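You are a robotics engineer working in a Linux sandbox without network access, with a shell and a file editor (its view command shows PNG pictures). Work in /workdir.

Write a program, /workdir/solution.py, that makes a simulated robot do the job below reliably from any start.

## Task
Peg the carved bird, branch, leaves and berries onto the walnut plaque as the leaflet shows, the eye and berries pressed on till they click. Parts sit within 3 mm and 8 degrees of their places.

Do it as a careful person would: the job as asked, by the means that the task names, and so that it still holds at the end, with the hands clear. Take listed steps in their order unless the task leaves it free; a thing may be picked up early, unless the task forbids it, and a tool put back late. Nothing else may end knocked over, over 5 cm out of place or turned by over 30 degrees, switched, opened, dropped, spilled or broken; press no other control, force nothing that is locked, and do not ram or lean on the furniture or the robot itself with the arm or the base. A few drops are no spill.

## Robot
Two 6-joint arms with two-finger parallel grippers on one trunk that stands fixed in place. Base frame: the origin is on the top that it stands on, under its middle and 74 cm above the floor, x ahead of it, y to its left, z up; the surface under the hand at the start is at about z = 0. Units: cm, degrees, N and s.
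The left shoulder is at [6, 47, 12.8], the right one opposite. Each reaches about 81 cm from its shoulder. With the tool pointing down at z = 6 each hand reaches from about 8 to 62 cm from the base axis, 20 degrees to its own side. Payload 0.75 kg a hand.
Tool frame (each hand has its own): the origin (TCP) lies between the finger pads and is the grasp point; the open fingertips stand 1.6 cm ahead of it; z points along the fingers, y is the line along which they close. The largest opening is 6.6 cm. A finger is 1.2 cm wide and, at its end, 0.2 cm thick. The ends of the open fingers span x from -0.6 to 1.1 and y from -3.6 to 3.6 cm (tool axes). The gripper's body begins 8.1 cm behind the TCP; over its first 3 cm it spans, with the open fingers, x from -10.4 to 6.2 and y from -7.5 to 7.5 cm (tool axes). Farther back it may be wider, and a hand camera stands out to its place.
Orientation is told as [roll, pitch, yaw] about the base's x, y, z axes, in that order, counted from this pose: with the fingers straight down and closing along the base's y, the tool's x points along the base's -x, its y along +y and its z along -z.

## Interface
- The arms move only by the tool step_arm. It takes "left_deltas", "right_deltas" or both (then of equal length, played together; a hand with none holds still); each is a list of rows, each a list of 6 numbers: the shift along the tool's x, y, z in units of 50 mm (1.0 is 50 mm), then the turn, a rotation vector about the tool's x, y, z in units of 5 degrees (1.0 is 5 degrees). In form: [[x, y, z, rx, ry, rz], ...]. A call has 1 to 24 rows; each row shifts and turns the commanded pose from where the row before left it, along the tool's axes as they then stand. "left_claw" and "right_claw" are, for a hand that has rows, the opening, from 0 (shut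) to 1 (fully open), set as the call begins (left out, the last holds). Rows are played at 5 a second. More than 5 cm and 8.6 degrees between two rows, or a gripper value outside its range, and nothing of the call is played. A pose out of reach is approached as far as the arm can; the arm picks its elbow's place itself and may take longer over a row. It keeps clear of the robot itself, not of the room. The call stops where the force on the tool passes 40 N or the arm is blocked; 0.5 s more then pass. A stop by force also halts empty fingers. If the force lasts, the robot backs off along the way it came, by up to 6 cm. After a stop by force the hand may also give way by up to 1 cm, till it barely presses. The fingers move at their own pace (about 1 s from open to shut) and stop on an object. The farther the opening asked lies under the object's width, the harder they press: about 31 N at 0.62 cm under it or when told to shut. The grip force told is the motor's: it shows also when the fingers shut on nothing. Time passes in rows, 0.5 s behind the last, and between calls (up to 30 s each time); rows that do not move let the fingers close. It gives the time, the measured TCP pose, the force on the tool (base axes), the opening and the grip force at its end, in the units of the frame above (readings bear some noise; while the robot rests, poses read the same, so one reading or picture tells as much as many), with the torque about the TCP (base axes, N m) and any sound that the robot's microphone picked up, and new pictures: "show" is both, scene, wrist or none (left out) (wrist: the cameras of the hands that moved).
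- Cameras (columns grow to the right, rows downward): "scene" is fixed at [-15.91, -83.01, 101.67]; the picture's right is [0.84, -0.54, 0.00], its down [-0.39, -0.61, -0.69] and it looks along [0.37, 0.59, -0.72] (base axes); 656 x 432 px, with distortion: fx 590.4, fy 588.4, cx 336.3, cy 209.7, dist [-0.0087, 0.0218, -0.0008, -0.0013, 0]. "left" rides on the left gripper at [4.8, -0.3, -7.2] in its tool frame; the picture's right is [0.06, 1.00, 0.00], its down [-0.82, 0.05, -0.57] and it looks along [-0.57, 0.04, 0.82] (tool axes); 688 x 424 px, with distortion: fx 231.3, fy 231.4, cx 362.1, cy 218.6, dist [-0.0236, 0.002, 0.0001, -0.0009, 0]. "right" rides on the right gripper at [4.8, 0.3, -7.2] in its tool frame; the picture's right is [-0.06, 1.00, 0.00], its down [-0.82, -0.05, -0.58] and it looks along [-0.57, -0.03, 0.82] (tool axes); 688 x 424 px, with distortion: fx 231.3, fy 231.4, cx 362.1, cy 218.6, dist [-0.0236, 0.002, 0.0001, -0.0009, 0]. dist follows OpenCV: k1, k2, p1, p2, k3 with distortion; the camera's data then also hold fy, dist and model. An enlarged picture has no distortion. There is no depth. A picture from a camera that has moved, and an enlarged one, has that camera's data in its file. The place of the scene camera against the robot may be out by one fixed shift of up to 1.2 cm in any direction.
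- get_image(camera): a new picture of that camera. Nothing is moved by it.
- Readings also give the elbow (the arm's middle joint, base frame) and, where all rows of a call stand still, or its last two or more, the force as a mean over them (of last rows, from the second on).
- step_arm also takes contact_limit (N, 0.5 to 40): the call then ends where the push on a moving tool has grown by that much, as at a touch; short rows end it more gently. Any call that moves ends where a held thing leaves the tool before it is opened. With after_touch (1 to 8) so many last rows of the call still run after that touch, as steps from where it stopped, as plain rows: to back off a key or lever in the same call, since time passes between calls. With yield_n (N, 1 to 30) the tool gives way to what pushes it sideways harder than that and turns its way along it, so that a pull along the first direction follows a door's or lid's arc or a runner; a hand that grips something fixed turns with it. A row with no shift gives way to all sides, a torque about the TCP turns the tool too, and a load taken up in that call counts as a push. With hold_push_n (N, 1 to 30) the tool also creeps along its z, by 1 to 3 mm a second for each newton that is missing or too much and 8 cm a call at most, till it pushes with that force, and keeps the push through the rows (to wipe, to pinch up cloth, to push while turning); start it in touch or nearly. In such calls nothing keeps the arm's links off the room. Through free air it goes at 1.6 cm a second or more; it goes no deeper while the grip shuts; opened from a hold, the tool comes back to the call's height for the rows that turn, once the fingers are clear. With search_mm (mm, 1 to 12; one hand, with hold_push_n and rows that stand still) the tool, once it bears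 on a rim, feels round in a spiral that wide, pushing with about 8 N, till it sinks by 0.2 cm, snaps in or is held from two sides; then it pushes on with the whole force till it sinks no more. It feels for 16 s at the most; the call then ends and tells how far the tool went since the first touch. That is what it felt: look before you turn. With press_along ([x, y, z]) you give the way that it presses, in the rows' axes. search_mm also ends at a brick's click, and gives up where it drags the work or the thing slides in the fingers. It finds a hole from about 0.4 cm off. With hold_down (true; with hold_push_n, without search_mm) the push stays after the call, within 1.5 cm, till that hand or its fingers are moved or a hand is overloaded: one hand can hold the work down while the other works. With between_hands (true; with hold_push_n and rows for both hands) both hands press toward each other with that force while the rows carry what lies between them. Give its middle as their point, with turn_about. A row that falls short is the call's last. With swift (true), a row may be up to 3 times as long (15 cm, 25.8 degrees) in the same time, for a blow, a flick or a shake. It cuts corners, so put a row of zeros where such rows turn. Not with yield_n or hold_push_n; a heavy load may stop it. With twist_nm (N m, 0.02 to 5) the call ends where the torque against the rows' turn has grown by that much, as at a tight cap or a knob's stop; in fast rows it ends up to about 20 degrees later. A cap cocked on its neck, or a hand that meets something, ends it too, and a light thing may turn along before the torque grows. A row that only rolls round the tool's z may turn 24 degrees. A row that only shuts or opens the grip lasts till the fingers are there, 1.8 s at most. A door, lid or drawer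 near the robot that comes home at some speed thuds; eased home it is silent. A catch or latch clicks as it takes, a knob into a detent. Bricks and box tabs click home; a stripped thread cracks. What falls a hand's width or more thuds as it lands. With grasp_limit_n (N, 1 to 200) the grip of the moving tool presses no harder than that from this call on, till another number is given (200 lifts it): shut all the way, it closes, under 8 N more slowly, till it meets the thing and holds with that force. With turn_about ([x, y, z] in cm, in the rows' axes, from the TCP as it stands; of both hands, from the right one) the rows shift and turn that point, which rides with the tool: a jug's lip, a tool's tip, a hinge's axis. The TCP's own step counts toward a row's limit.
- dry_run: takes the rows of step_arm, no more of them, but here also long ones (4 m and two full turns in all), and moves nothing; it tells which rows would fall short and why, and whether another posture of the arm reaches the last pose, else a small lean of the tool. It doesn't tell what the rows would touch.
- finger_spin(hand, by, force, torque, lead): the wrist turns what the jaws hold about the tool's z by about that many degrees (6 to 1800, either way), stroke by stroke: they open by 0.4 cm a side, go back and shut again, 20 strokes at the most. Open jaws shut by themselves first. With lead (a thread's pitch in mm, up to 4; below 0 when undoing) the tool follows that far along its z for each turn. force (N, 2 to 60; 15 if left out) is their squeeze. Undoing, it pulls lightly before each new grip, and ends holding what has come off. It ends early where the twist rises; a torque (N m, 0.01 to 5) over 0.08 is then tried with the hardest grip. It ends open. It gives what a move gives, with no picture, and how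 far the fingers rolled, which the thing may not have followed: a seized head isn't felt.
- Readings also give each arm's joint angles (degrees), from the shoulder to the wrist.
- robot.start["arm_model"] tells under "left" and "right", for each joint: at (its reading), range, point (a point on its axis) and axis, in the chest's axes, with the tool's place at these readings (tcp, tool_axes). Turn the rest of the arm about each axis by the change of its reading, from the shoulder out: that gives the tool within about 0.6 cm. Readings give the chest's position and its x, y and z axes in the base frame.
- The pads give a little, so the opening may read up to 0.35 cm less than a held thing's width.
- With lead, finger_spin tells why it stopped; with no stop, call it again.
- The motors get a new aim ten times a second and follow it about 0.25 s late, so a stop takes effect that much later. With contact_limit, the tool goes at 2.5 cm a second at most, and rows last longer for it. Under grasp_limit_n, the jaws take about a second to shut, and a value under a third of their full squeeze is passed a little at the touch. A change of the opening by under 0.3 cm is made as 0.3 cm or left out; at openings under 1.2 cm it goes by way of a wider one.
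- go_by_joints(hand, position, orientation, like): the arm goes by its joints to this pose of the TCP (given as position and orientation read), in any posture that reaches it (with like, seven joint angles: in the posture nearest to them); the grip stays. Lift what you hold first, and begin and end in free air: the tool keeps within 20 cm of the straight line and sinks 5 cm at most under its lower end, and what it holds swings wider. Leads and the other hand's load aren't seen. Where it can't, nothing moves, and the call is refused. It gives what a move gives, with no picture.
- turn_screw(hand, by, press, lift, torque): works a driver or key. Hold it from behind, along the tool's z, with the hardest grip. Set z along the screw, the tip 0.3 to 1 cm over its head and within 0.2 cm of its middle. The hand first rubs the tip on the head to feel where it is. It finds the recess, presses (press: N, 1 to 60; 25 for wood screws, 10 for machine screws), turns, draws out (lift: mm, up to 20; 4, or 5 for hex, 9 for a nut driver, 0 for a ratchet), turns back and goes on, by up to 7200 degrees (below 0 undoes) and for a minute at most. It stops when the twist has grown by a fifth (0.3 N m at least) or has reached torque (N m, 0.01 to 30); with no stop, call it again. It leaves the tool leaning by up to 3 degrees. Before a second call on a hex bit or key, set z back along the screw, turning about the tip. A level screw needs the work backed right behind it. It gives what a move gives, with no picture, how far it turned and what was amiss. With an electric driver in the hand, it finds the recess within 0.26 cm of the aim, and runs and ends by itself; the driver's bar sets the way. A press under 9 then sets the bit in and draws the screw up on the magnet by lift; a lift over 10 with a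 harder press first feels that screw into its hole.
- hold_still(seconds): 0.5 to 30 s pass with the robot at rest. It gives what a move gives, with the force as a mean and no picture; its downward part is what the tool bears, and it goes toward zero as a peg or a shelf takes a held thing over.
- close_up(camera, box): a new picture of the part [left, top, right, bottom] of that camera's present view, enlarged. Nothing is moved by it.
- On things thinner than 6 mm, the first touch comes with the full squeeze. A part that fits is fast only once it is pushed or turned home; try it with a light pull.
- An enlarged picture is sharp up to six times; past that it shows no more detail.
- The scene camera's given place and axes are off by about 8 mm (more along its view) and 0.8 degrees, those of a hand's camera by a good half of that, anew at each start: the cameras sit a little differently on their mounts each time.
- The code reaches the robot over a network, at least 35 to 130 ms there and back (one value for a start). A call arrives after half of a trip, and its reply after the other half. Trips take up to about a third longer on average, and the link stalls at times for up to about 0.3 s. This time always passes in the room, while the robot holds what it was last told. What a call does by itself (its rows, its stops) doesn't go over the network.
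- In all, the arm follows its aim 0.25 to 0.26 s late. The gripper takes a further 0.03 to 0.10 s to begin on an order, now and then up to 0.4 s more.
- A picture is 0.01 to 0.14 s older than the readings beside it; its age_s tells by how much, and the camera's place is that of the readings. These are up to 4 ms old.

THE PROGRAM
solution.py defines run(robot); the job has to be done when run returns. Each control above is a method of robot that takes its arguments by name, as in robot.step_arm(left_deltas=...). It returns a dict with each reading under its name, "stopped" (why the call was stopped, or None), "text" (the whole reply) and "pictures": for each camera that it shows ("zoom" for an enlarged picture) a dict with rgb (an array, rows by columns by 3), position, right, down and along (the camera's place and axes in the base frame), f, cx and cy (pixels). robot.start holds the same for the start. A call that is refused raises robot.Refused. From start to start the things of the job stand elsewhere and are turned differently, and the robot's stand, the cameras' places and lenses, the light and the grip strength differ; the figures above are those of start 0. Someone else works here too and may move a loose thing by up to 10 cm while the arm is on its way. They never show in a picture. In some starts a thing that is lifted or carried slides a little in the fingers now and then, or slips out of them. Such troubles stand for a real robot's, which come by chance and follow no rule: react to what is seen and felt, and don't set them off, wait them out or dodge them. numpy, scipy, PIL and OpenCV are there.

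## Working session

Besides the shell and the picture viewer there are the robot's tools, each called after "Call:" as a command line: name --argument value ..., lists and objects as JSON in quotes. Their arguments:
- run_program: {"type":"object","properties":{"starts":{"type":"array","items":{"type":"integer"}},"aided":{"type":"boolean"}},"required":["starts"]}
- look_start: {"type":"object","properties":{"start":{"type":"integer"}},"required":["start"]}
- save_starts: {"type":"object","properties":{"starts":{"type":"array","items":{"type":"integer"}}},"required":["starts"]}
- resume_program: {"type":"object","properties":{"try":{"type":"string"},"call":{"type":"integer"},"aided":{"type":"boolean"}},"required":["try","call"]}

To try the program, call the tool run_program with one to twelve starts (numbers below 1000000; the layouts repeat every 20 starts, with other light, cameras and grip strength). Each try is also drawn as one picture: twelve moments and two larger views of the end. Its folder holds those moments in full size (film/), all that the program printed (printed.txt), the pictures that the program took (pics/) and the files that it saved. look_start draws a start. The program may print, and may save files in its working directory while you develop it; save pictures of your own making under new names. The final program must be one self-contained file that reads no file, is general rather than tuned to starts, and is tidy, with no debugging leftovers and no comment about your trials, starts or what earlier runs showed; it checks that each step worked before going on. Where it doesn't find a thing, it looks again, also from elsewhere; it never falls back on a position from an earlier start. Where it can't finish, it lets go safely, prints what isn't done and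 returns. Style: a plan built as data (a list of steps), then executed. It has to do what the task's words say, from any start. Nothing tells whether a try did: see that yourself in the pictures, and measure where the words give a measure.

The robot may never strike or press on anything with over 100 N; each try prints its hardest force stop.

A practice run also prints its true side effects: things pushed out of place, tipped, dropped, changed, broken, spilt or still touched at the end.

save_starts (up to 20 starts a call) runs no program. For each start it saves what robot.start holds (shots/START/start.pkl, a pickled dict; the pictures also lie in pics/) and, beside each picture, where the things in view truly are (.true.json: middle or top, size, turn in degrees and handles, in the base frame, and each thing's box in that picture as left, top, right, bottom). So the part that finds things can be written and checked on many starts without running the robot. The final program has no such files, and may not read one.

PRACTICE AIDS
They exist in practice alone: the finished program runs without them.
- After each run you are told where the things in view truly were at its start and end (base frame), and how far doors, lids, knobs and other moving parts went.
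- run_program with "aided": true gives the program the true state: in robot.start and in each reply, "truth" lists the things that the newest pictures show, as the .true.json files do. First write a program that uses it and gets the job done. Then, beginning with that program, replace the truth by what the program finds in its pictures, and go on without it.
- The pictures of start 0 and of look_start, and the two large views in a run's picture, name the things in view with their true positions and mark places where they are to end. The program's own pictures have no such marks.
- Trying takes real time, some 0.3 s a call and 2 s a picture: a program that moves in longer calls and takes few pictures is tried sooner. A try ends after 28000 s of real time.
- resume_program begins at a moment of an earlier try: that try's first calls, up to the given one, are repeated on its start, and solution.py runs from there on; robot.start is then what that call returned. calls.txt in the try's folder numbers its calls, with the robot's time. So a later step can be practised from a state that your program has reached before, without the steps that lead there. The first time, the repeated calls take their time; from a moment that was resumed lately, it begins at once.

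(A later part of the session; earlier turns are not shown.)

```bash
cd /workdir && cat src/20_plaque_data.py src/35_fingers.py src/50_arm.py src/55_servo.py src/60_calibration.py src/70_bench.py
```

```text
# ----------------------------------------------------------------------------------- the plaque
# Plaque frame: origin in the middle of its face, x to the right and y upward as in the leaflet.

PLAQUE_TOP = 3.0
LEAF_INLAY = np.array([(2.455, 0), (1.15, -0.81), (-0.245, -1.157), (-1.55, -0.905), (-2.455, 0),
                       (-1.55, 0.905), (-0.245, 1.157), (1.15, 0.81)])
LEAF_PLACES = [(-8.475, 5.085, 130), (-8.092, 0.048, 160), (6.236, 5.46, 49.8), (9.461, 1.021, 10),
               (9.232, -5.032, -35.1)]
INLAYS = {
    "branch": [(-11.272, -4.169), (-6.022, -2.67), (-1.626, -2.078), (-0.133, -2.08), (0.166, -3.801),
               (-1.633, -3.798), (-5.865, -4.296), (-10.87, -5.584)],
    "tail": [(0.369, -1.931), (2.076, -1.934), (4.277, -6.612), (2.874, -6.911), (1.481, -6.61)],
    "body": [(-4.113, 6.145), (-2.955, 6.691), (-2.105, 7.334), (-1.204, 7.445), (-0.548, 7.178),
             (-0.161, 6.573), (0.2, 4.937), (0.262, 4.656), (1.125, 3.473), (1.828, 2.302), (2.2, 1.124), (2.297, 0.003),
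             (2.228, -1.198), (2.008, -1.662), (1.185, -1.446), (0.393, -1.517), (-0.674, -1.713),
             (-1.596, -1.111), (-2.551, -0.224), (-2.963, 0.642), (-3.348, 1.614), (-3.581, 3.026),
             (-3.546, 4.22), (-3.376, 5.304)],
    **{f"leaf {i + 1}": apply(flat_pose(x, y, 0, yaw * DEG), lift(LEAF_INLAY, 0))[:, :2]
       for i, (x, y, yaw) in enumerate(LEAF_PLACES)},
}
TWIGS = [[(-6.902, 3.175), (-5.828, 1.218), (-5.748, -0.746), (-5.238, -2.363)],
         [(-4.45, -4.217), (-5.043, -6.179)],
         [(4.701, 3.595), (4.397, 2.004), (4.701, -0.41), (5.399, -2.201), (7.235, -3.633)],
         [(2.779, -1.205), (7.022, 0.607)]]


# ----------------------------------------------------------------------------- seeing the fingers
# One finger's outline as its own camera sees it, in the tool's frame, y counted from its pad.

FINGER = np.array([(1.273, 1.137, -0.5), (0.858, 0.159, 1.655), (0.858, 0, 1.655), (-0.147, 0, 1.66),
                   (-0.926, 0.217, -0.5)])
FINGERTIP = np.array([0.355, 0, 1.655])


def finger_outlines(outline, opening):
    return [((outline + [0, opening / 2, 0]) * [1, side, 1])[::side] for side in (1, -1)]


def finger_mask(view, T, opening):
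    outline = FINGER.copy()
    outline[[0, 4]] += 2.8 * (FINGER[[0, 4]] - FINGER[[1, 3]])
    mask = np.zeros_like(view.hidden)
    for corners in finger_outlines(outline, opening):
        cv2.fillPoly(mask, [np.rint(view.project(apply(T, corners))).astype(np.int32)], 1)
    return grown(mask, int(1.5 + view.f / 200))


def fit_fingers(view, T, opening):
    """Refine the tool's pose in the camera's frame; gives it and the share of the outline found."""
    edges = [(a + (b - a) * t, unit(b - a)) for corners in finger_outlines(FINGER, opening)
             for a, b in zip(corners, corners[1:]) if np.linalg.norm(b - a) > 0.5 for t in np.linspace(0.1, 0.9, 12)]
    points, tangents = map(np.array, zip(*edges))
    prior, light = T, view.rgb.mean(2)
    for reach in (70, 50, 30, 15, 8, 4, 3):
        pixels, normals = image_normals(view, T, points, tangents)
        offsets = np.arange(-reach - 4, reach + 4.1, 0.5)
        profiles = sample(light, pixels[:, None] + normals[:, None] * offsets[:, None])
        fall = -gaussian_filter1d(profiles, 2, axis=1, order=1)
        place, contrast = peak(fall, fall / (gaussian_filter1d(profiles, 2, axis=1) + 10))
        pixels = pixels + normals * (offsets[0] + 0.5 * place)[:, None]
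        good = (contrast > 0.04) & view.shows(pixels, np.zeros_like(view.hidden))
        matches = Matches(points[good], pixels[good], normals[good], np.full(good.sum(), 1.5))
        T, _ = solve_pose(view, T, matches, prior, pose_weight(0.6, 0.2 * DEG), max(1, reach / 2))
    return T, (abs(matches.errors(view, T)) < 1.5).sum() / len(points)


# -------------------------------------------------------------------------------------- the arms

JOINTS = [0, 1, 3, 4, 5, 6]


class Chain:
    """Forward and inverse kinematics of an arm, as its motors read it."""

    def __init__(self, start, side):
        model, chest = start["arm_model"][side], [0, 0, start["chest position"][2]]
        self.zero = np.radians(model["at"])[JOINTS]
        self.limits = np.radians(model["range"])[JOINTS]
        self.points = np.array(model["point"])[JOINTS] + chest
        self.axes = unit(np.array(model["axis"])[JOINTS])
        self.tool = pose(Rotation.from_matrix(np.transpose(model["tool_axes"])).as_matrix(), np.add(model["tcp"], chest))
        self.upright = self.frames(np.zeros(6))

    def frames(self, q):
        """The tool's pose, and each joint's axis and a point on it."""
        R, p, axes, points = np.eye(3), np.zeros(3), [], []
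        for axis, point, angle in zip(self.axes, self.points, q - self.zero):
            axes.append(R @ axis)
            points.append(R @ point + p)
            R = R @ turn(axis * angle)
            p = points[-1] - R @ point
        return pose(R, p) @ self.tool, np.array(axes), np.array(points)

    def forward(self, q):
        return self.frames(q)[0]

    def jacobian(self, q):
        T, axes, points = self.frames(q)
        return T, np.r_[np.cross(axes, T[:3, 3] - points).T, axes.T]

    def inverse(self, goal, q):
        """The joints next to q that give this pose, or None."""
        q = np.array(q, float)
        for _ in range(30):
            T, J = self.jacobian(q)
            error = np.r_[goal[:3, 3] - T[:3, 3], turn_vector(goal[:3, :3] @ T[:3, :3].T)]
            if abs(error).max() < 1e-5:
                return q
            step = np.linalg.solve(J.T @ J + 1e-6 * np.eye(6), J.T @ error)
            q += step / max(1, abs(step).max() / 0.5)
        return None

    def solve(self, goal):
        """The joints for this pose with the elbow up, in closed form; None where it is out of easy reach."""
        tool, axes, (_, shoulder, elbow, _, wrist, _) = self.upright
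        upper, lower = np.linalg.norm(elbow - shoulder), np.linalg.norm(wrist - elbow)
        x, y, z = goal[:3, 3] - goal[:3, 2] * (tool[2, 3] - wrist[2]) - shoulder
        span = np.sqrt(x * x + y * y + z * z)
        if not 0.3 < span / (upper + lower) < 0.985:
            return None
        waist, slope = np.arctan2(y, x), np.arccos(z / span)
        first = slope - np.arccos((upper ** 2 + span ** 2 - lower ** 2) / (2 * upper * span))
        first -= np.arcsin((elbow[0] - shoulder[0]) / upper)
        second = slope + np.arccos((lower ** 2 + span ** 2 - upper ** 2) / (2 * lower * span))
        R = (turn([0, 0, waist]) @ turn([0, second, 0])).T @ goal[:3, :3]
        q = np.array([waist, first, second - first, np.arctan2(R[1, 2], R[0, 2]), np.arccos(R[2, 2]),
                      np.arctan2(R[2, 1], -R[2, 0])]) * np.sign(axes.sum(1))
        inside = (q > self.limits[:, 0] + 8 * DEG) & (q < self.limits[:, 1] - 8 * DEG)
        return q if inside.all() and q[4] > 12 * DEG else None


def read_tool(reply, side):
    rotation = Rotation.from_euler("xyz", reply[side + "_orientation"], degrees=True).as_matrix()
    return pose(rotation @ np.diag([-1.0, 1, -1]), reply[side + "_position"])


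# How far each joint's aim lies from its angle while it turns down and while it turns up.
LAG = np.radians([[-0.17, -1.7, -0.5, -0.25, -0.2, -0.25], [0.17, 0.35, 0.5, 0.25, 0.3, 0.25]])
STILL = [0.0] * 6
ROW_UNITS = np.repeat([5, 5 * DEG], 3)
WIDEST = 6.6


class Arm:
    """One arm with its camera.  Poses are true ones: the readings corrected by self.errors."""

    def __init__(self, robot, side):
        self.robot, self.side, self.sign = robot, side, 1 if side == "left" else -1
        self.chain = Chain(robot.start, side)
        self.lens = robot.start["pictures"][side]
        self.mount = inv(read_tool(robot.start, side)) @ View(self.lens).read
        self.fingers = inv(self.mount)
        self.errors = np.zeros(15)
        self.mat = MAT_TONE
        self.clicks, self.shut = 0, False
        self.note(robot.start)
        self.aim = self.q + LAG.mean(0)

    def note(self, reply):
        angles = np.radians(reply[self.side + "_joint angles"])[JOINTS]
        q = self.chain.inverse(read_tool(reply, self.side), angles)
        self.q = angles if q is None else q
        self.opening = reply[self.side + "_gripper_width"]
        self.force = np.array(reply[self.side + "_contact_force"])
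        self.clicks += "click" in reply["text"]
        self.reply = reply  #DEV
        odd(self, reply)  #DEV

    def camera_at(self, q, errors):
        return shift(*errors[6:9]) @ self.chain.forward(q + errors[:6]) @ self.mount @ from_twist(errors[9:])

    def tool_at(self, q):
        return self.camera_at(q, self.errors) @ self.fingers

    @property
    def tool(self):
        return self.tool_at(self.q)

    @property
    def camera(self):
        return self.camera_at(self.q, self.errors)

    def joints_for(self, tool):
        """The joint readings that bring the tool to this pose, or None where it is out of reach."""
        goal = shift(*-self.errors[6:9]) @ tool @ inv(self.mount @ from_twist(self.errors[9:]) @ self.fingers)
        q = self.chain.solve(goal)
        return None if q is None else q - self.errors[:6]

    def rows_between(self, start, end, stride):
        """Rows for step_arm that lead the aim from these joint angles to those, each joint at an even pace."""
        count = 1
        while True:
            poses = [self.chain.forward(aim) for aim in np.linspace(start, end, count + 1)]
            steps = np.array([twist(inv(a) @ b) for a, b in zip(poses, poses[1:])])
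            excess = (np.linalg.norm(steps.reshape(-1, 2, 3), axis=2) / [stride, 8 * DEG]).max()
            if excess <= 1:
                return (steps / ROW_UNITS).tolist()
            count = int(count * excess) + 1

    def play(self, aims, stride=4.0):
        """Lead the motors' aim through these joint angles."""
        rows = [row for a, b in zip([self.aim, *aims], aims) for row in self.rows_between(a, b, stride)]
        rows += [STILL] * (len(rows) > 1)
        for first in range(0, len(rows), 24):
            reply = self.robot.step_arm(**{self.side + "_deltas": rows[first:first + 24]})
            self.note(reply)
            if reply["stopped"] or "out of reach" in reply["text"]:
                self.aim = self.q
                raise Setback("the arm was stopped")
        self.aim = aims[-1]

    def travel(self, path, stride=4.0):
        """Go through these joint angles, aiming beyond each by what the joints' friction holds back."""
        self.play([q + np.where(end > start, LAG[1], LAG[0])
                   for start, end in zip([self.q, *path], path) for q in (start, end)], stride)

    def go(self, tool, stride=4.0):
        q = self.joints_for(tool)
        if q is None:
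            raise Setback("a pose is out of reach")
        self.travel([q], stride)

    def nudge(self, offset, rotation=(0, 0, 0)):
        """Shift and turn the aim a little, in the base's axes."""
        T = self.chain.forward(self.aim)
        aim = self.chain.inverse(pose(turn(rotation) @ T[:3, :3], T[:3, 3] + offset), self.aim)
        if aim is None:
            raise Setback("a pose is out of reach")
        self.play([aim], 1.0)

    def steer(self, goal, point, down):
        """One short step that lowers the aim and draws a point of the tool over the place that goal gives it."""
        error = apply(goal, point) - apply(self.tool, point)
        askew = turn_vector(goal[:3, :3] @ self.tool[:3, :3].T)
        trace(self, 'steer', error, goal)  #DEV
        self.nudge([*np.clip(0.7 * error[:2], -0.4, 0.4), -down], 0.5 * askew * (np.linalg.norm(askew) > 1.2 * DEG))

    def centre(self, goal, point, tolerance):
        """Bring a point of the tool straight over its place."""
        for _ in range(8):
            if np.hypot(*(apply(goal, point) - apply(self.tool, point))[:2]) < tolerance:
                break
            self.steer(goal, point, 0)

    def lower(self, goal, point, until, push):
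        """Go down until the point is so high over its place, or the hand pushes so hard; gives the height left."""
        def height():
            return (apply(self.tool, point) - apply(goal, point))[2]

        free, clicks = max(self.force[2], 4), self.clicks
        for _ in range(40):
            before = height()
            if before < until + 0.08 or self.force[2] > min(free + push, 34) or self.clicks > clicks:
                break
            self.steer(goal, point, np.clip(0.4 * (before - until), 0.18, 0.6) if until > -1 else 0.2)
            if before - height() > 0.08:
                free = np.clip(self.force[2], 2, 12)
        return height()

    def relax(self):
        """Stop pushing, without moving."""
        self.play([self.q + LAG.mean(0)], 1.0)

    def set_opening(self, opening):
        claw = float(np.clip(opening / WIDEST, 0, 1))
        self.shut = claw == 0
        self.note(self.robot.step_arm(**{self.side + "_deltas": [STILL], self.side + "_claw": claw}))

    def look(self, points=None, margin=0.0):
        """An enlarged picture of the part of the view that holds these points."""
        camera = self.camera
        height, width = self.lens["rgb"].shape[:2]
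        box = np.array([60, 0, width - 28, height - 64])
        if points is not None:
            X = apply(inv(camera), points)
            depth = np.maximum(X[:, 2:], 1)
            pixels = X[:, :2] / depth * self.lens["f"] + [self.lens["cx"], self.lens["cy"]]
            spare = margin * self.lens["f"] / depth
            size = np.array([width, height])
            low, high = np.clip((pixels - spare).min(0), 0, size), np.clip((pixels + spare).max(0), 0, size)
            half = size / 2 * np.clip(((high - low) / size).max(), 1 / 6, 1)
            middle = np.clip((low + high) / 2, half, size - half)
            box = np.r_[middle - half, middle + half]
        reply = self.robot.close_up(camera=self.side, box=np.rint(box).astype(int).tolist())
        view = View(reply["pictures"]["zoom"])
        view.camera, view.mat = camera, self.mat
        view.hidden = finger_mask(view, self.fingers, self.opening)
        keep(self, view, reply)  #DEV
        return view


# ------------------------------------------------------------------------------------ calibration

# Spread of an arm's errors: six joint offsets, the shift of its foot, the twist of its camera's mount.
ERROR_SPREAD = np.r_[np.radians([0.5, 0.2, 0.2, 2, 2, 3]), 0.5, 0.2, 0.1, 0.3, 0.35, 0.6, np.radians([0.25] * 3)]
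# Hand poses for looking at the plaque: shift from its middle, yaw and pitch, for the left hand.
PLAQUE_LOOKS = [(0, 3, 12, 0, 0), (0, 4, 9, -90, 0), (0, 4, 9, -170, 0), (-4, 8, 9, -60, -30), (-3, 10, 7, -70, 25),
                (-2, 6, 9, 70, 15), (-3, 3, 9, -10, -25)]


def adjust(arms, plaque, sightings):
    """Fit the arms' errors and the plaque's place to the sightings; gives the plaque's pose."""
    def residuals(x):
        place = flat_pose(x[0], x[1], PLAQUE_TOP, x[2])
        errors = dict(zip(arms, x[3:].reshape(-1, 15) * ERROR_SPREAD))
        return np.concatenate([x[3:]] + [
            whiten @ twist(inv(arm.camera_at(q, errors[arm]) @ seen) @ place) for arm, q, seen, whiten in sightings])

    start = np.concatenate([[*plaque[:2, 3], yaw_of(plaque)]] + [arm.errors / ERROR_SPREAD for arm in arms])
    x = least_squares(residuals, start, loss="soft_l1", f_scale=3, max_nfev=15).x
    for arm, errors in zip(arms, x[3:].reshape(-1, 15)):
        arm.errors = errors * ERROR_SPREAD
    return flat_pose(x[0], x[1], PLAQUE_TOP, x[2])


def sight_plaque(arm, around, span, yaws):
    """The plaque's pose in the camera's frame and its information, or None."""
    view = arm.look()
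    _, rough = search_plaque(view, around, span, yaws)
    seen, information, share = fit_plaque(view, inv(view.camera) @ rough, pose_weight(2, 6 * DEG))
    return (seen, information) if share > 0.5 else None


def find_fingers(arm):
    """Find out where the fingers stand before the camera."""
    tips = np.concatenate(finger_outlines(FINGER, arm.opening))
    fingers, share = fit_fingers(arm.look(apply(arm.tool, tips), 0.8), arm.fingers, arm.opening)
    log('fingers', share, twist(inv(arm.fingers) @ fingers))  #DEV
    if share > 0.5:
        arm.fingers = fingers


def rest_pose(arm):
    return hand_pose([26, 38 * arm.sign, 22])


def calibrate(arms):
    """Find the plaque, and learn from views of it how far each arm's readings are off."""
    for arm in arms:
        find_fingers(arm)
        arm.go(rest_pose(arm))
    plaque, sightings = None, []
    for arm in arms:
        for x, y, z, yaw, pitch in PLAQUE_LOOKS:
            middle = np.array([32, 0, PLAQUE_TOP]) if plaque is None else plaque[:3, 3]
            arm.go(hand_pose(middle + [x, y * arm.sign, z], yaw * arm.sign * DEG, pitch * DEG))
            if plaque is None:
                sighting = sight_plaque(arm, middle[:2], 26, np.radians(np.arange(0, 360, 3)))
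            else:
                sighting = sight_plaque(arm, middle[:2], 18, yaw_of(plaque) + np.radians(np.arange(-12, 13, 2)))
            if sighting:
                seen, information = sighting
                spread = np.linalg.inv(information) + np.linalg.inv(pose_weight(0.03, 0.1 * DEG))
                sightings.append((arm, arm.q, seen, np.linalg.inv(np.linalg.cholesky(spread))))
                plaque = adjust(arms, arm.camera @ seen if plaque is None else plaque, sightings)
        arm.go(rest_pose(arm))
        if sum(sighting[0] is arm for sighting in sightings) < 4:
            raise Setback("the plaque was not seen")
    for arm,q,seen,w in sightings*VERBOSE: print(arm.side,np.round(twist(inv(arm.camera_at(q,arm.errors)@seen)@plaque)/np.repeat([1,DEG],3),2))  #DEV
    if VERBOSE: print(np.round(plaque[:2,3],2),yaw_of(plaque)/DEG,[np.round(a.errors/ERROR_SPREAD,1) for a in arms])  #DEV
    return plaque


# ------------------------------------------------------------------------------------- the bench

MAT_TOP = 1.2
# Boxes in the plaque's frame: least x, least y, most x, most y, and the height of the top above the table.
BOARD = (-36, -12.5, 36, 19.5, MAT_TOP)
CLAMPS = [(-4.5, -10.9, 4.5, 10.9, 2.0), (-14.4, -4.5, 14.4, 4.5, 2.0)]
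PLAQUE = (-13, -9.5, 13, 9.5, PLAQUE_TOP)
LEAFLET_WIDTH, LEAFLET_HEIGHT, LEAFLET_FOOT, LEAFLET_LEAN = 42, 26.5, 21.2, 0.36
DUSTER_HEIGHT = 6.0
ROBOT_FEET = [((0, 0), 99, 9.5), ((6, 47), 15, 10), ((6, -47), 15, 10)]
MAP_ORIGIN, MAP_SCALE, MAP_SIZE = np.array([-20, -80]), 8, (160 * 8, 110 * 8)


def within(points, box, margin=0.0):
    return ((points[..., :2] > np.subtract(box[:2], margin)) & (points[..., :2] < np.add(box[2:4], margin))).all(-1)


def hand_hull(*openings):
    """Points on the hand's hull in the tool's frame, each with the room that it needs below it."""
    def rim(low_x, high_x, low_y, high_y, z):
        return np.array([(low_x, low_y, z), (high_x, low_y, z), (high_x, high_y, z), (low_x, high_y, z)])

    def shell(rims, count):
        corners = np.concatenate([np.linspace(a, b, count) for a, b in zip(rims, rims[1:])])
        return np.linspace(corners, np.roll(corners, 1, 1), 2, endpoint=False).reshape(-1, 3)

    finger = shell([rim(-0.15, 0.86, 0, 0.2, 1.655), rim(-0.9, 1.3, 0, 1.1, -0.5), rim(-2.7, 2.7, 0, 2.2, -4.5)], 5)
    finger = np.concatenate([finger + [0, opening / 2, 0] for opening in openings])
    points = np.concatenate([
        finger, finger * [1, -1, 1], shell([rim(-3.2, 3.2, -7.5, 7.5, z) for z in (-7, -10)], 2),
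        shell([rim(4, 5.3, -1.2, 1.2, -6.8), rim(4, 6.2, -1.2, 1.2, -7.7)], 2),
        shell([rim(-9.9, 0, -2.8, 2.8, -9.4), rim(-11, 4, -2.8, 2.8, -11.8), rim(-4, 4, -4, 4, -22)], 3)])
    return points, 0.1 + 0.04 * (1.655 - points[:, 2])


@dataclass(eq=False)
class Part:
    kind: Kind
    pose: np.ndarray
    score: float = 1.0

    @property
    def middle(self):
        return apply(self.pose, self.kind.shape.middle)


class Bench:
    """What is known of the plaque and of everything around it."""

    def __init__(self, plaque):
        self.plaque = plaque
        self.leaflet = (-28.0, 28.0)     # its two ends along the plaque's x
        self.duster = np.zeros((0, 2))
        self.loose = []
        self.placed = {}                 # step name -> Part, posed in the plaque's frame

    def place_of(self, step):
        """Where a step's part belongs, in the plaque's frame."""
        return self.placed[step.on].pose @ step.place if step.on else step.place

    def pegs(self):
        """The top of each peg that is still free, in the plaque's frame."""
        return [point for step in PLAN if step.name not in self.placed and (not step.on or step.on in self.placed)
                for point in apply(self.place_of(step), lift(step.kind.holes, step.peg))]

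    def floor(self, point):
        """The height of the surface that a part would lie on here."""
        local = apply(inv(self.plaque), point)
        return max([0.0] + [box[4] for box in (BOARD, PLAQUE) if within(local, box)])

    def open_ground(self, on_plaque):
        """A test for the points at which a loose part might lie."""
        heights = self.heights(loose=False)

        def allowed(points):
            local, height = apply(inv(self.plaque), points), height_at(heights, points)
            hidden = within(local, (self.leaflet[0], LEAFLET_FOOT + 0.5, self.leaflet[1], 99))
            clamped = np.any([within(local, clamp) for clamp in CLAMPS], 0)
            return np.where(within(local, PLAQUE), on_plaque & (height < PLAQUE_TOP + 1.2),
                            ~hidden & ~clamped & (np.hypot(points[..., 0], points[..., 1]) > 8))
        return allowed

    def on_rim(self, points):
        local = apply(inv(self.plaque), points)
        return within(local, BOARD, 0.7) & ~within(local, BOARD, -0.9)

    def note_bystanders(self, views):
        """Find the leaflet by its white paper and the duster by its yellow."""
        def tones_at(view, points):
            X = apply(inv(view.camera), points)
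            pixels = view.project(X)
            return sample(view.tones, pixels) - view.mat, view.shows(pixels) & (X[..., 2] > 1)

        along, up = np.meshgrid(np.arange(-36, 36, 0.25), np.arange(0.4, 3, 0.2))
        face = apply(self.plaque, np.dstack([along, LEAFLET_FOOT + 0.3 + LEAFLET_LEAN * up, up - PLAQUE_TOP]))
        ground = lift(np.dstack(np.meshgrid(np.arange(5, 65, 0.5), np.arange(-60, 60, 0.5))), 2.5)
        paper, yellow = np.zeros(along.shape[1]), np.zeros(ground.shape[:2], np.uint8)
        for view in views:
            tones, seen = tones_at(view, face)
            paper += (np.where(tones[..., 1] < 0, 1, -1) * seen).sum(0)
            tones, seen = tones_at(view, ground)
            yellow |= seen & (tones[..., 0] > 0.1) & (tones[..., 1] > 0.55)
        start = along[0, np.convolve(np.sign(paper), np.ones(4 * LEAFLET_WIDTH), "valid").argmax()]
        self.leaflet = (start - 0.3, start + LEAFLET_WIDTH + 0.3)
        yellow = cv2.morphologyEx(cv2.morphologyEx(yellow, cv2.MORPH_CLOSE, np.ones((3, 3))), cv2.MORPH_OPEN, np.ones((5, 5)))
        self.duster = ground[::2, ::2][yellow[::2, ::2] > 0]

    def heights(self, without=None, loose=True):
        """A map of how high everything stands."""
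        grid = np.zeros(MAP_SIZE, np.float32)

        def stamp(points, top, margin):
            cells = np.rint((np.asarray(points)[:, :2] - MAP_ORIGIN) * MAP_SCALE).astype(np.int32)
            cv2.fillPoly(grid, [cells], float(top))
            cv2.polylines(grid, [cells], True, float(top), int(2 * margin * MAP_SCALE) + 1)

        def corners(left, near, right, far):
            return apply(self.plaque, [(left, near, 0), (right, near, 0), (right, far, 0), (left, far, 0)])

        things = [(corners(*box[:4]), box[4], 0.15) for box in (BOARD, *CLAMPS, PLAQUE)]
        things += [([peg, peg], peg[2], 0.65) for peg in apply(self.plaque, np.reshape(self.pegs(), (-1, 3)))]
        things += [([spot, spot], DUSTER_HEIGHT, 0.8) for spot in self.duster]
        things += [([spot, spot], top, radius) for spot, top, radius in ROBOT_FEET]
        things += [(corners(self.leaflet[0], LEAFLET_FOOT + LEAFLET_LEAN * (z - 1), self.leaflet[1], 42), z, 0.8)
                   for z in np.arange(1, LEAFLET_HEIGHT + 2)]
        parts = [(part.kind, part.pose, 0.35) for part in self.loose
                 if loose and part is not without and part.score > 0.4]
        for kind, T, margin in parts + [(part.kind, self.plaque @ part.pose, 0.2) for part in self.placed.values()]:
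            points = apply(T, kind.shape.corners)
            outline = points[:len(points) // 3] if T[2, 2] > 0.95 and not kind.round else cv2.convexHull(
                points[:, :2].astype(np.float32))[:, 0]
            things.append((outline, points[:, 2].max(), margin))
        for points, top, margin in sorted(things, key=lambda thing: thing[1]):
            stamp(points, top, margin)
        return grid


def height_at(heights, points):
    cells = np.rint((points[..., :2] - MAP_ORIGIN) * MAP_SCALE).astype(int)
    return heights[np.clip(cells[..., 1], 0, MAP_SIZE[0] - 1), np.clip(cells[..., 0], 0, MAP_SIZE[1] - 1)]


def room_below(heights, tool, hull):
    """By how much the hand could sink at this pose; negative where it is too near to something."""
    points, needs = hull
    points = apply(tool, points)
    return (points[:, 2] - needs - height_at(heights, points)).min()
```

```bash
cd /workdir && cat src/75_grips.py src/80_worker.py
```

```text
# --------------------------------------------------------------------------------- choosing grips

FINGER_ROOM = 0.6    # how far each open finger stands off the part
CAMERA_IN_TOOL = np.array([4.8, 0, -7.2])


@dataclass(eq=False)
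class Grip:
    tool: np.ndarray     # the tool's pose in the part's frame
    width: float
    cost: float

    def __post_init__(self):
        self.opening = min(self.width + 2 * FINGER_ROOM, WIDEST)
        self.hull = hand_hull(self.width, self.opening)


def grip_at(kind, point, orientation, depth, cost):
    """The grip whose pads close on this point, so deep behind their tips."""
    tool = pose(orientation, point) @ shift(-FINGERTIP[0], 0, depth - FINGERTIP[2])
    samples = apply(inv(tool), kind.shape.points)
    between = samples[(abs(samples[:, 0] - FINGERTIP[0]) < 0.55) & (samples[:, 2] < FINGERTIP[2] + 0.3), 1]
    return Grip(tool @ shift(0, (between.min() + between.max()) / 2, 0), np.ptp(between), cost)


@lru_cache(maxsize=None)
def cross_grips(kind, roll=0):
    """Grips across a part that lies with this roll, the hand upright or leaning along the part."""
    lying = pose(turn([roll * DEG, 0, 0]))
    bottom = apply(lying, kind.shape.corners)[:, 2].min()
    middle = apply(lying, [0, 0, kind.shape.middle[2]])
    grips = []
    for yaw, lean, gap, x in product([0] if kind.round else [0, 180], range(-40, 41, 10), (0.25, 0.5), kind.grip_points):
        height = bottom + gap + 0.5 * abs(np.sin(lean * DEG)) + 0.3 * np.cos(lean * DEG)
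        if height < bottom + kind.shape.size[2] - 0.15:
            T = inv(lying) @ hand_pose([x, middle[1], height], yaw * DEG, lean * DEG)
            grip = grip_at(kind, T[:3, 3], T[:3, :3], 0.3, (lean / 22) ** 2 + 6 * (gap - 0.25) + 0.2 * abs(x))
            sight = apply(inv(grip.tool), kind.shape.corners) - CAMERA_IN_TOOL
            grip.cost += 3 * ((sight[:, 0] / sight[:, 2]).max() > 0.08)
            grips.append(grip)
    return grips


@lru_cache(maxsize=None)
def end_grips(kind):
    """Grips on a part's two ends, from all round its length: with these the hand can roll it over."""
    if kind.shape.size[0] > WIDEST - 0.6:
        return []
    return [grip_at(kind, (0, 0, 0.45 * kind.shape.size[2]),
                    turn([angle * DEG, 0, 0]) @ hand_pose((0, 0, 0), yaw * DEG)[:3, :3], depth, 5 * (0.4 - depth))
            for angle, yaw, depth in product(range(-180, 180, 5), (90, -90), (0.4, 0.2, 0.0))]


def roll_of(T):
    """A part's roll about its length, to the nearest quarter turn, in degrees."""
    roll = int(90 * round(np.arctan2(T[2, 1], T[2, 2]) / DEG / 90))
    return 180 if roll == -180 else roll


def same_poses(kind, T):
    """The poses that look alike: an upright bead may be turned at will."""
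    spins = range(0, 360, 20) if kind.round and T[2, 2] > 0.7 else [0]
    return [T @ flat_pose(0, 0, 0, spin * DEG) for spin in spins]


def strain(arm, tool, hull, heights):
    """How awkward it is for the arm to come down to this pose; infinite where it cannot."""
    if tool[2, 2] > -0.6:
        return np.inf
    room = room_below(heights, tool, hull)
    q, over = (arm.joints_for(shift(0, 0, z) @ tool) if room > 0 else None for z in (0, 3.5))
    if q is None or over is None:
        return np.inf
    return (max(0, 55 * DEG - over[2]) / (18 * DEG)) ** 2 + max(0, abs(q[5]) - 150 * DEG) / (20 * DEG)


def best_pose(arm, kind, T, grip, heights):
    """The least strain of this grip on a part at this pose, and the part's pose that gives it."""
    return min(((strain(arm, option @ grip.tool, grip.hull, heights) + crowding(option @ grip.tool, grip, heights), option)
                for option in same_poses(kind, T)), key=lambda choice: choice[0])


def crowding(tool, grip, heights):
    """A cost for fingers that would stand close to something."""
    return 0.0


@dataclass
class Move:
    """One carry of a part: onto its peg, or to a spot from which it is taken anew."""
    cost: float
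    arm: Arm
    grip: Grip
    start: np.ndarray
    end: np.ndarray
    final: bool


class Planner:
    """Chooses how a part gets to its peg."""

    def __init__(self, arms, bench, part, step):
        self.arms, self.bench, self.part, self.kind = arms, bench, part, part.kind
        self.heights = bench.heights(without=part)
        seat = bench.plaque @ bench.place_of(step)
        endings = [(*best_pose(arm, self.kind, seat, grip, self.heights), arm, grip)
                   for arm in arms for grip in cross_grips(self.kind)]
        self.endings = [ending for ending in endings if ending[0] < np.inf]

    def direct(self, T):
        """The best move from this pose straight onto the peg, or None."""
        best = None
        for cost, seat, arm, grip in sorted(self.endings, key=lambda ending: ending[0] + ending[3].cost):
            if roll_of(T) == 0 and (best is None or cost + grip.cost < best.cost):
                more, start = best_pose(arm, self.kind, T, grip, self.heights)
                if cost + grip.cost + more < (best.cost if best else np.inf):
                    best = Move(cost + grip.cost + more, arm, grip, start, seat, True)
        return best

    def holds(self, T, grips):
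        """The grips that can take the part at this pose, cheapest first."""
        options = [(*best_pose(arm, self.kind, T, grip, self.heights), arm, grip) for arm in self.arms for grip in grips
                   if (T @ grip.tool)[2, 2] < -0.6]
        return sorted(((cost + grip.cost, start, arm, grip) for cost, start, arm, grip in options if cost < np.inf),
                      key=lambda option: option[0])

    def spots(self):
        """Free places on the mat, nearest first."""
        steps = np.stack(np.meshgrid(np.arange(-31, 32, 3), np.arange(-7.5, 13, 3)), -1).reshape(-1, 2)
        points = apply(self.bench.plaque, lift(steps, MAT_TOP - PLAQUE_TOP))
        taken = cv2.distanceTransform((abs(self.heights - MAT_TOP) < 0.01).astype(np.uint8), cv2.DIST_L2, 3) / MAP_SCALE
        room = height_at(taken, points)
        points, room = (values[room > self.kind.shape.size[0] / 2 + 0.8] for values in (points, room))
        return points[np.argsort(np.linalg.norm(points - self.part.middle, axis=1) - 3 * np.minimum(room, 6))][:16]

    def lying(self, spot, yaw, roll):
        rotation = turn([0, 0, yaw * DEG]) @ turn([roll * DEG, 0, 0])
        return pose(rotation, spot - UP * (self.kind.shape.corners @ rotation[2]).min())

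    def rolling_holds(self, T):
        """The end grips that lean toward the part's top, and so can roll it further."""
        roll = np.arctan2(T[2, 1], T[2, 2])
        return self.holds(T, [grip for grip in end_grips(self.kind)
                              if -grip.tool[2, 2] > np.cos(abs(roll) - 22 * DEG)])

    def outlook(self, T):
        """The cost of going on from this pose."""
        if roll_of(T) == 0:
            move = self.direct(T)
            return move.cost if move else np.inf
        return min([hold[0] for hold in self.rolling_holds(T)], default=np.inf)

    def set_down(self, holds, rolls):
        """The best move with one of these holds that leaves the part with one of these rolls, or None."""
        best, outlooks = None, {}
        for rank, spot in enumerate(self.spots()):
            for (roll, short), yaw in product(rolls, range(0, 360, 30)):
                end = self.lying(spot, yaw, roll + short)
                for cost, start, arm, grip in holds:
                    cost += 0.15 * rank + (short / 10) ** 2
                    if cost < (best.cost if best else np.inf):
                        cost += strain(arm, end @ grip.tool, grip.hull, self.heights)
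                    if cost < (best.cost if best else np.inf):
                        if (rank, yaw, roll) not in outlooks:
                            outlooks[rank, yaw, roll] = self.outlook(self.lying(spot, yaw, roll))
                        cost += outlooks[rank, yaw, roll]
                    if cost < (best.cost if best else np.inf):
                        best = Move(cost, arm, grip, start, end, False)
            if best and rank >= 3:
                break
        return best

    def next_move(self):
        T, roll = self.part.pose, roll_of(self.part.pose)
        if roll == 0:
            move = self.direct(T)
            if move is None or move.cost > 7:
                detour = self.set_down(self.holds(T, cross_grips(self.kind))[:4], [(0, 0)])
                move = detour if detour and (move is None or detour.cost + 2 < move.cost) else move
            return move
        if roll == 180:
            rolls = [(side, short * np.sign(side)) for side in (90, -90) for short in (0, 10)]
        else:
            rolls = [(0, short * np.sign(roll)) for short in (0, 10, 20)]
        return (self.set_down(self.rolling_holds(T), rolls)
                or self.set_down(self.holds(T, cross_grips(self.kind, roll))[:4], [(roll, 0)]))


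# ------------------------------------------------------------------------- moving and looking

# Where the camera looks to find the parts, for the left hand: x, y in the plaque's frame, distance and hand yaw.
SURVEYS = [
    [(-6, 15, 25, 0)] + [(-21, y, 29, 0) for y in (18, 6.5, -4.5, -15.5)],
    [(x, y, 24, 0) for x, ys in ((-8, (-13, -1, 10, 17)), (-36, (21, 9, -3, -14))) for y in ys],
    [(x, y, 26, -60) for x, ys in ((-30, (-14, 2, 18)), (-17, (16, 0, -16)), (-4, (-12, 2, 15))) for y in ys],
]


class Worker:
    """Both arms at the bench.  One works at a time while the other rests."""

    def __init__(self, arms, bench):
        self.arms, self.bench = arms, bench
        self.busy, self.hold = None, None

    def use(self, arm):
        if self.busy not in (None, arm):
            self.fly(self.busy, rest_pose(self.busy))
        self.busy = arm

    def fly(self, arm, goal, load=(), without=None):
        """Go up, across and down to a pose, no higher than is needed to stay clear; load rides with the tool."""
        heights = self.bench.heights(without)
        points, needs = hand_hull(arm.opening)
        hull = np.r_[points, np.reshape(load, (-1, 3))], np.r_[needs, np.zeros(len(load))]
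        end = arm.joints_for(goal)
        if end is None:
            raise Setback("a pose is out of reach")
        routes = []
        for level, back in product((0, 8, 10.5, 14, 20, 26), (0, 5, 10)):
            ends = [shift(0, 0, max(0, level - T[2, 3])) @ T for T in (arm.tool, goal)]
            inward = [shift(*back * unit([20 - T[0, 3], 30 * arm.sign - T[1, 3], 0])) @ T for T in ends]
            path = [arm.joints_for(T) for T in (ends[0], *inward, ends[1])]
            path = [arm.q if path[0] is None else path[0], *(q for q in path[1:] if q is not None), end]
            across = path[:-1] if len(path) > 2 and ends[1][2, 3] > goal[2, 3] else path
            room = min(room_below(heights, arm.tool_at(q), hull) for a, b in zip(across, across[1:])
                       for q in np.linspace(a, b, 2 + int(abs(a - b).max() / (3 * DEG))))
            routes.append((min(room, 1.5), -len(routes), path))
            if room >= 1.5:
                break
        room, _, path = max(routes)
        if room < 1.5: log('tight route', room)  #DEV
        arm.travel([q for before, q in zip([arm.q, *path], path) if abs(q - before).max() > 0.3 * DEG] or [end])

    def face(self, arm, target, distance, yaw=None):
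        """Bring the camera over a point, with the fingers beside the line of sight."""
        heights, hull, options = self.bench.heights(), hand_hull(WIDEST), []
        for turned, pitch in product(np.radians(np.arange(-180, 180, 15)), np.radians([10, 0, -10, -20, -30])):
            tool = hand_pose((0, 0, 0), turned, pitch)
            sight = tool[:3, :3] @ unit([-0.15, 0, 1])
            tool[:3, 3] = target - distance * sight - (tool @ inv(arm.fingers))[:3, 3]
            q = arm.joints_for(tool)
            if q is not None and room_below(heights, tool, hull) > 2:
                swing = abs(q[5] - arm.q[5]) / (120 * DEG) if yaw is None else abs(wrap(turned - yaw)) / (10 * DEG)
                options.append(((np.arccos(-sight[2]) / (14 * DEG)) ** 2 + swing, len(options), tool))
        if options:
            self.use(arm)
            self.fly(arm, min(options)[2])
        return bool(options)

    def look(self, arm, points=None, margin=0.0):
        """A picture, with the mat's tone measured in it where the mat is in view."""
        view = arm.look(points, margin)
        height, width = view.hidden.shape
        pixels = np.stack(np.meshgrid(np.arange(4, width, 8), np.arange(4, height, 8)), -1)
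        local = apply(inv(self.bench.plaque), view.ground(pixels, MAT_TOP))
        tones = view.tones[4::8, 4::8][view.shows(pixels) & within(local, BOARD, -1) & ~within(local, PLAQUE, 1)]
        tones = tones[(abs(tones - MAT_TONE) < [0.1, 0.15, 0.8]).all(1)]
        if len(tones) > 150:
            view.mat = arm.mat = np.median(tones, 0)
        view.s['mat'] = view.mat  #DEV
        return view

    def survey(self, sweep):
        """Look over the whole bench, and note where parts seem to lie."""
        TAG[0] = 'survey'  #DEV
        bench, views = self.bench, []
        for arm in sorted(self.arms, key=lambda arm: arm is not self.busy):
            if arm.opening < WIDEST - 0.3:
                arm.set_opening(WIDEST)
            for x, y, distance, yaw in SURVEYS[sweep]:
                target = apply(bench.plaque, [x * arm.sign, y, MAT_TOP - PLAQUE_TOP])
                if self.face(arm, target, distance, yaw * arm.sign * DEG):
                    views.append(self.look(arm, [target], 0.62 * distance))
        if sweep == 0:
            bench.note_bystanders(views)
        wanted = [step.kind for step in PLAN if step.name not in bench.placed]
        found = []
        for view in views:
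            eye = view.camera[:2, 3]
            overhead = Overhead(view, eye - 27, eye + 27, MAT_TOP + 1.1, 6, bench.open_ground(sweep > 0), bench.on_rim)
            for kind in set(wanted):
                for score, middle, rotation in overhead.spot(kind, 0, wanted.count(kind) + 1):
                    middle = view.toward(middle, bench.floor(middle) + 1.1) - 0.3 * UP
                    found.append(Part(kind, pose(rotation, middle) @ shift(*-kind.shape.middle), score))
        bench.loose = []
        for part in sorted(found, key=lambda part: -part.score):
            rivals = [other for other in bench.loose if np.linalg.norm(other.middle - part.middle)
                      < 0.35 * (other.kind.shape.size[0] + part.kind.shape.size[0]) + 0.4]
            if part.score > 0.2 and not any(other.kind is part.kind or other.score > 1.3 * part.score for other in rivals):
                bench.loose.append(part)
        log('survey', bench.leaflet, len(bench.duster), '; '.join(f'{p.kind.name} {p.middle[0]:.0f},{p.middle[1]:.0f} {p.score:.2f}' for p in bench.loose))  #DEV

    def inspect(self, part):
        """Look closely at what seems to be a part; tells whether it is one, and sets its pose."""
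        TAG[0] = 'inspect'  #DEV
        bench, kind = self.bench, part.kind
        size, best = kind.shape.size[0], 0.6
        arms = sorted(self.arms, key=lambda arm: -arm.sign * part.middle[1] - 6 * (arm is self.busy))
        for distance, span in ((14, 1.5), (17, 3)):
            arm = next((arm for arm in arms if self.face(arm, part.middle, distance + 0.6 * size)), None)
            if arm is None:
                break
            view = self.look(arm, [part.middle], 0.5 * size + span)
            score, T = read_part(view, kind, part.middle, span, bench)
            log('inspect', score, T is not None and where(kind, T))  #DEV
            if T is not None: mark(view, kind, inv(view.camera) @ T)  #DEV
            if score > best:
                best, part.pose, part.score = score, T, 1.0
            if not 0.25 < score < 0.8:
                break
        return best > 0.6

    def find(self, kind):
        """A loose part of this kind, freshly seen."""
        for sweep, least in ((None, 0.35), (0, 0.3), (1, 0.2), (2, 0.2)):
            if sweep is not None:
                self.survey(sweep)
            candidates = [part for part in self.bench.loose if part.kind is kind and part.score > least]
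            for part in sorted(candidates, key=lambda part: -part.score)[:3]:
                if self.inspect(part):
                    return part
                self.bench.loose.remove(part)
        raise Setback(f"no {kind.name} was found")

    def track(self, arm, kind, T, spread=0.3, angle=5 * DEG):
        """See a part anew that should be at about this pose; gives its pose and a score."""
        view = self.look(arm, apply(T, kind.shape.corners), 0.3 + spread)
        seen, score = fit_part(view, kind, inv(view.camera) @ T, pose_weight(spread, angle),
                               (0.5, 0.35, 0.25, 0.15, 0.1, 0.06))
        mark(view, kind, seen)  #DEV
        log('track', kind.name, score, tw(inv(T) @ view.camera @ seen))  #DEV
        return view.camera @ seen, score

    def locate_plaque(self, arm, hold=None):
        """The plaque's pose as this arm sees it from where it stands."""
        bench, view = self.bench, self.look(arm)
        if hold:
            view.hidden |= grown(hold.kind.shape.mask(view, arm.fingers @ hold.pose), 4)
        T, share = fit_assembly(view, inv(view.camera) @ bench.plaque, bench.placed)
        mark(view, 'plaque', T)  #DEV
        log('plaque', share, tw(inv(bench.plaque) @ view.camera @ T))  #DEV
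        if share < 0.4:
            raise Setback("the plaque was not seen")
        plaque = view.camera @ T
        if np.linalg.norm(plaque[:2, 3] - bench.plaque[:2, 3]) > 0.2:
            bench.plaque = flat_pose(*plaque[:2, 3], PLAQUE_TOP, yaw_of(plaque))
        return plaque
```

```bash
cd /workdir && cat src/85_skills.py dev.py sh.py
```

```text
# --------------------------------------------------------------------------------- handling parts

@dataclass
class Hold:
    """A part between an arm's fingers, posed in the tool's frame."""
    arm: Arm
    part: Part
    pose: np.ndarray
    width: float

    @property
    def kind(self):
        return self.part.kind


def check_hold(worker, hold):
    """See how the part now sits between the fingers."""
    arm = hold.arm
    if arm.opening < hold.width - 0.6:
        raise Setback("the part is not between the fingers")
    T, score = worker.track(arm, hold.kind, arm.tool @ hold.pose)
    if score < 0.5:
        raise Setback("the part was not seen between the fingers")
    hold.pose = inv(arm.tool) @ T


def pick(worker, part, move):
    """Take the part and lift it a little."""
    TAG[0] = 'pick'  #DEV
    arm, grip = move.arm, move.grip
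    worker.use(arm)
    worker.fly(arm, shift(0, 0, 3.5) @ move.start @ grip.tool)
    T, score = worker.track(arm, part.kind, move.start, 0.15, 1.5 * DEG)
    if score < 0.45:
        raise Setback("the part is no longer where it was seen")
    goal = T @ grip.tool
    arm.set_opening(grip.opening)
    arm.go(shift(0, 0, 2.2) @ goal, 1.0)
    arm.centre(goal, FINGERTIP, 0.15)
    if arm.lower(goal, FINGERTIP, 0, 5) > 0.45:
        raise Setback("the fingers met something beside the part")
    arm.centre(goal, FINGERTIP, 0.15)
    arm.set_opening(0)
    log('gripped', arm.opening, 'of', grip.width, tw(inv(goal) @ arm.tool))  #DEV
    held = inv(arm.tool) @ T
    held[1, 3] = inv(grip.tool)[1, 3]
    worker.hold = hold = Hold(arm, part, held, grip.width)
    arm.go(shift(0, 0, 2.5) @ arm.tool, 1.0)
    check_hold(worker, hold)
    return hold


def let_go(worker, arm):
    arm.relax()
    arm.set_opening(arm.opening + 2 * FINGER_ROOM)
    worker.hold = None
    arm.go(shift(0, 0, 3.5) @ arm.tool, 1.0)
    arm.set_opening(WIDEST)


def carry(worker, hold, T):
    worker.fly(hold.arm, T @ inv(hold.pose), apply(hold.pose, hold.kind.shape.corners), hold.part)
    check_hold(worker, hold)


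def set_down(worker, hold, end):
    """Lay the held part on the mat."""
    TAG[0] = 'down'  #DEV
    arm = hold.arm
    carry(worker, hold, shift(0, 0, 2.5) @ end)
    goal = end @ inv(hold.pose)
    arm.go(shift(0, 0, 1.2) @ goal, 1.0)
    left = arm.lower(goal, hold.pose[:3, 3], -0.25, 2.5)
    log('set down', left)  #DEV
    hold.part.pose = arm.tool @ hold.pose
    let_go(worker, arm)


def aim_at_peg(worker, hold, place):
    """The tool's pose that seats the held part, from a fresh look at the part and the plaque."""
    check_hold(worker, hold)
    return worker.locate_plaque(hold.arm, hold) @ place @ inv(hold.pose)


def peg(worker, hold, step, end):
    """Set the held part on its peg and push it home; tells whether it clicked."""
    TAG[0] = 'peg'  #DEV
    arm, place, clicks = hold.arm, inv(worker.bench.plaque) @ end, hold.arm.clicks
    carry(worker, hold, shift(0, 0, step.peg + 2.5) @ end)
    goal = worker.locate_plaque(arm, hold) @ place @ inv(hold.pose)
    for attempt in range(5):
        arm.go(shift(0, 0, step.peg + 1.0) @ goal, 1.0)
        goal = aim_at_peg(worker, hold, place)
        point = apply(hold.pose, lift(np.mean(step.kind.holes, 0), 0))
        arm.lower(goal, point, step.peg + 0.25, 4)
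        arm.centre(goal, point, 0.05)
        left = arm.lower(goal, point, -1, 4)
        log('entered', step.name, left, np.round((apply(goal, point) - apply(arm.tool, point)) * 10, 1), arm.force)  #DEV
        if left < step.peg - 0.25 or step.click:
            if arm.clicks == clicks:
                left = arm.lower(goal, point, -1, 30 if step.click else 5)
            log('pushed', left, arm.force, arm.clicks - clicks)  #DEV
            if left < 0.25:
                break
        arm.relax()
        goal = aim_at_peg(worker, hold, place)
        log('missed by', tw(inv(goal @ hold.pose) @ arm.tool @ hold.pose))  #DEV
    else:
        raise Setback("the part would not go onto its peg")
    hold.part.pose = end
    let_go(worker, arm)
    return arm.clicks > clicks


def seen_in_place(worker, arm, step, end):
    """Look at a step's place; gives the part's pose in the plaque's frame, or None where it does not sit there."""
    TAG[0] = 'verify'  #DEV
    place = inv(worker.bench.plaque) @ end
    plaque = worker.locate_plaque(arm)
    T, score = worker.track(arm, step.kind, plaque @ place, 0.15, 2 * DEG)
    off = twist(inv(plaque @ place) @ T)
    if score < 0.45 or abs(off[:3]).max() > 0.2 or np.linalg.norm(off[3:]) > 6 * DEG:
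        return None
    return place @ flat_pose(off[0], off[1], 0, off[5])


def recover(worker):
    """Leave the busy hand empty, open and clear of the bench."""
    TAG[0] = 'recover'  #DEV
    arm, hold = worker.busy, worker.hold
    if hold:
        hold.part.pose = arm.tool @ hold.pose
        hold.part.pose[2, 3] += worker.bench.floor(hold.part.middle) + 0.7 - hold.part.middle[2]
    worker.hold = None
    arm.go(shift(0, 0, 2) @ arm.tool, 1.0)
    arm.set_opening(WIDEST)


def fit_step(worker, step):
    """Bring one part to its place, trying again after setbacks."""
    bench = worker.bench
    for _ in range(10):
        part = worker.find(step.kind)
        try:
            move = Planner(worker.arms, bench, part, step).next_move()
            if move is None:
                raise Setback("there is no way to take it")
            log('MOVE', step.name, move.cost, move.arm.side, 'final' if move.final else where(step.kind, move.end), tw(move.grip.tool))  #DEV
            hold = pick(worker, part, move)
            if not move.final:
                set_down(worker, hold, move.end)
                part.score = 2
                continue
            clicked = peg(worker, hold, step, move.end)
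            seen = seen_in_place(worker, move.arm, step, move.end)
            if seen is not None and clicked >= step.click:
                bench.loose.remove(part)
                bench.placed[step.name] = Part(step.kind, seen)
                log('DONE', step.name)  #DEV
                return
            log('NOT IN PLACE', seen is not None, clicked)  #DEV
        except Setback as setback:
            log('SETBACK', setback)  #DEV
            recover(worker)
    raise Setback("too many setbacks")
import glob,pickle,sys,time
for _f in sorted(glob.glob('/workdir/src/*.py')): exec(compile(open(_f).read(),_f,'exec'))
from scipy.optimize import least_squares
np.set_printoptions(precision=3,suppress=True,linewidth=200)
VERBOSE=0
def log(*a): print(*a)
PLQ=flat_pose(32.7,0,3.0,-90*DEG)
def mkview(s):
    p=dict(s);p['rgb']=cv2.imdecode(s['rgb'],1)[...,::-1];v=View(p);v.s=s;v.tag=s.get('tag');v.hand=s.get('hand')
    if 'mat' in s: v.mat=s['mat']
    if 'camera' in s: v.camera=s['camera'];v.hidden=finger_mask(v,s['fingers'],s['opening'])
    return v
def load(run,start='*'):
    shots,st=pickle.load(open(glob.glob(f'/workdir/runs/{run:03d}_start{start}/shots.pkl')[0],'rb'))
    return [mkview(s) for s in shots],st
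def bgr(v): return np.ascontiguousarray(v.rgb[...,::-1].astype('u1'))
def mont(ims,cols,w=None,out='/workdir/pics/m.png'):
    if w: ims=[cv2.resize(i,(w,int(i.shape[0]*w/i.shape[1])),interpolation=cv2.INTER_AREA) for i in ims]
    h=max(i.shape[0] for i in ims);w=max(i.shape[1] for i in ims)
    ims=[np.pad(i,((0,h-i.shape[0]),(0,w-i.shape[1]),(0,0))) for i in ims]
    while len(ims)%cols: ims.append(ims[0]*0)
    cv2.imwrite(out,np.vstack([np.hstack(ims[r:r+cols]) for r in range(0,len(ims),cols)]))
def dots(im,px,c=(0,255,255),k=1,r=1):
    for u in px:
        if np.isfinite(u).all() and abs(u).max()<5000: cv2.circle(im,tuple(np.rint(((u+.5)*k-.5)*16).astype(int)),int(r*16),c,-1,cv2.LINE_AA,4)
def locate(v):
    sc,P=search_plaque(v,[32.7,0],16,np.radians(np.arange(-102,-77,2)))
    T,info,sh=fit_plaque(v,inv(v.camera)@P,pose_weight(2,6*DEG));v.camera=PLQ@inv(T);return sh
NAMES={'carved branch':BRANCH,'carved tail':TAIL,'carved bird body':BODY,'carved wing':WING,'carved leaf':LEAF,'eye bead':EYE,'wooden berry':BERRY}
import json
def truths(st): return [t for t in json.load(open(f'/workdir/shots/{st%20}/pics/000_scene.true.json'))['things'] if t['name'] in NAMES]
def setmat(v):
    g=lift(np.stack(np.meshgrid(np.arange(21,52,.5),np.arange(-35,35,.5)),-1),1.2);X=apply(inv(v.camera),g);px=v.project(X)
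    t=sample(v.tones,px)[v.shows(px)&(X[...,2]>1)];t=t[(abs(t[:,0]+.08)<.08)&(abs(t[:,1]-.11)<.13)]
    if len(t)>30: v.mat=np.median(t,0)
def allowed(g):
    x,y=g[...,0],g[...,1];return ~((abs(x-32.7)<11)&(abs(y)<14.5))&~((x>53.5)&(abs(y+2)<24))&(np.hypot(x,y)>9)
"""sh.py run start idx... : shows shots with their fits"""
from dev import *
KN={k.name:k for k in KINDS}
def overlay(v,r=None):
    im=bgr(v)
    for name,T in v.s.get('fits',[]):
        if name=='plaque':
            p=line_samples(plaque_lines(),.3)[0];X=apply(T,p);dots(im,v.project(X)[X[:,2]>1],(255,0,255),r=r or 1)
        else:
            ix,u,n,o=KN[name].shape.edges(v,T);dots(im,u[o],r=r or 1.5);dots(im,u[~o],(255,255,0),r=r or 1.5)
    return im
if __name__=='__main__':
    vs,_=load(int(sys.argv[1]),sys.argv[2]);ix=[]
    for a in sys.argv[3:]:
        ix+=list(range(int(a.split('-')[0]),int(a.split('-')[-1])+1))
    ims=[]
    for i in ix:
        im=overlay(vs[i]);cv2.putText(im,f's{i}',(4,26),0,.9,(255,255,255),2);ims.append(im)
    n=len(ix);cols=min(n,2 if n<5 else 3 if n<10 else 4);mont(ims,cols,min(688,1400//cols))
```

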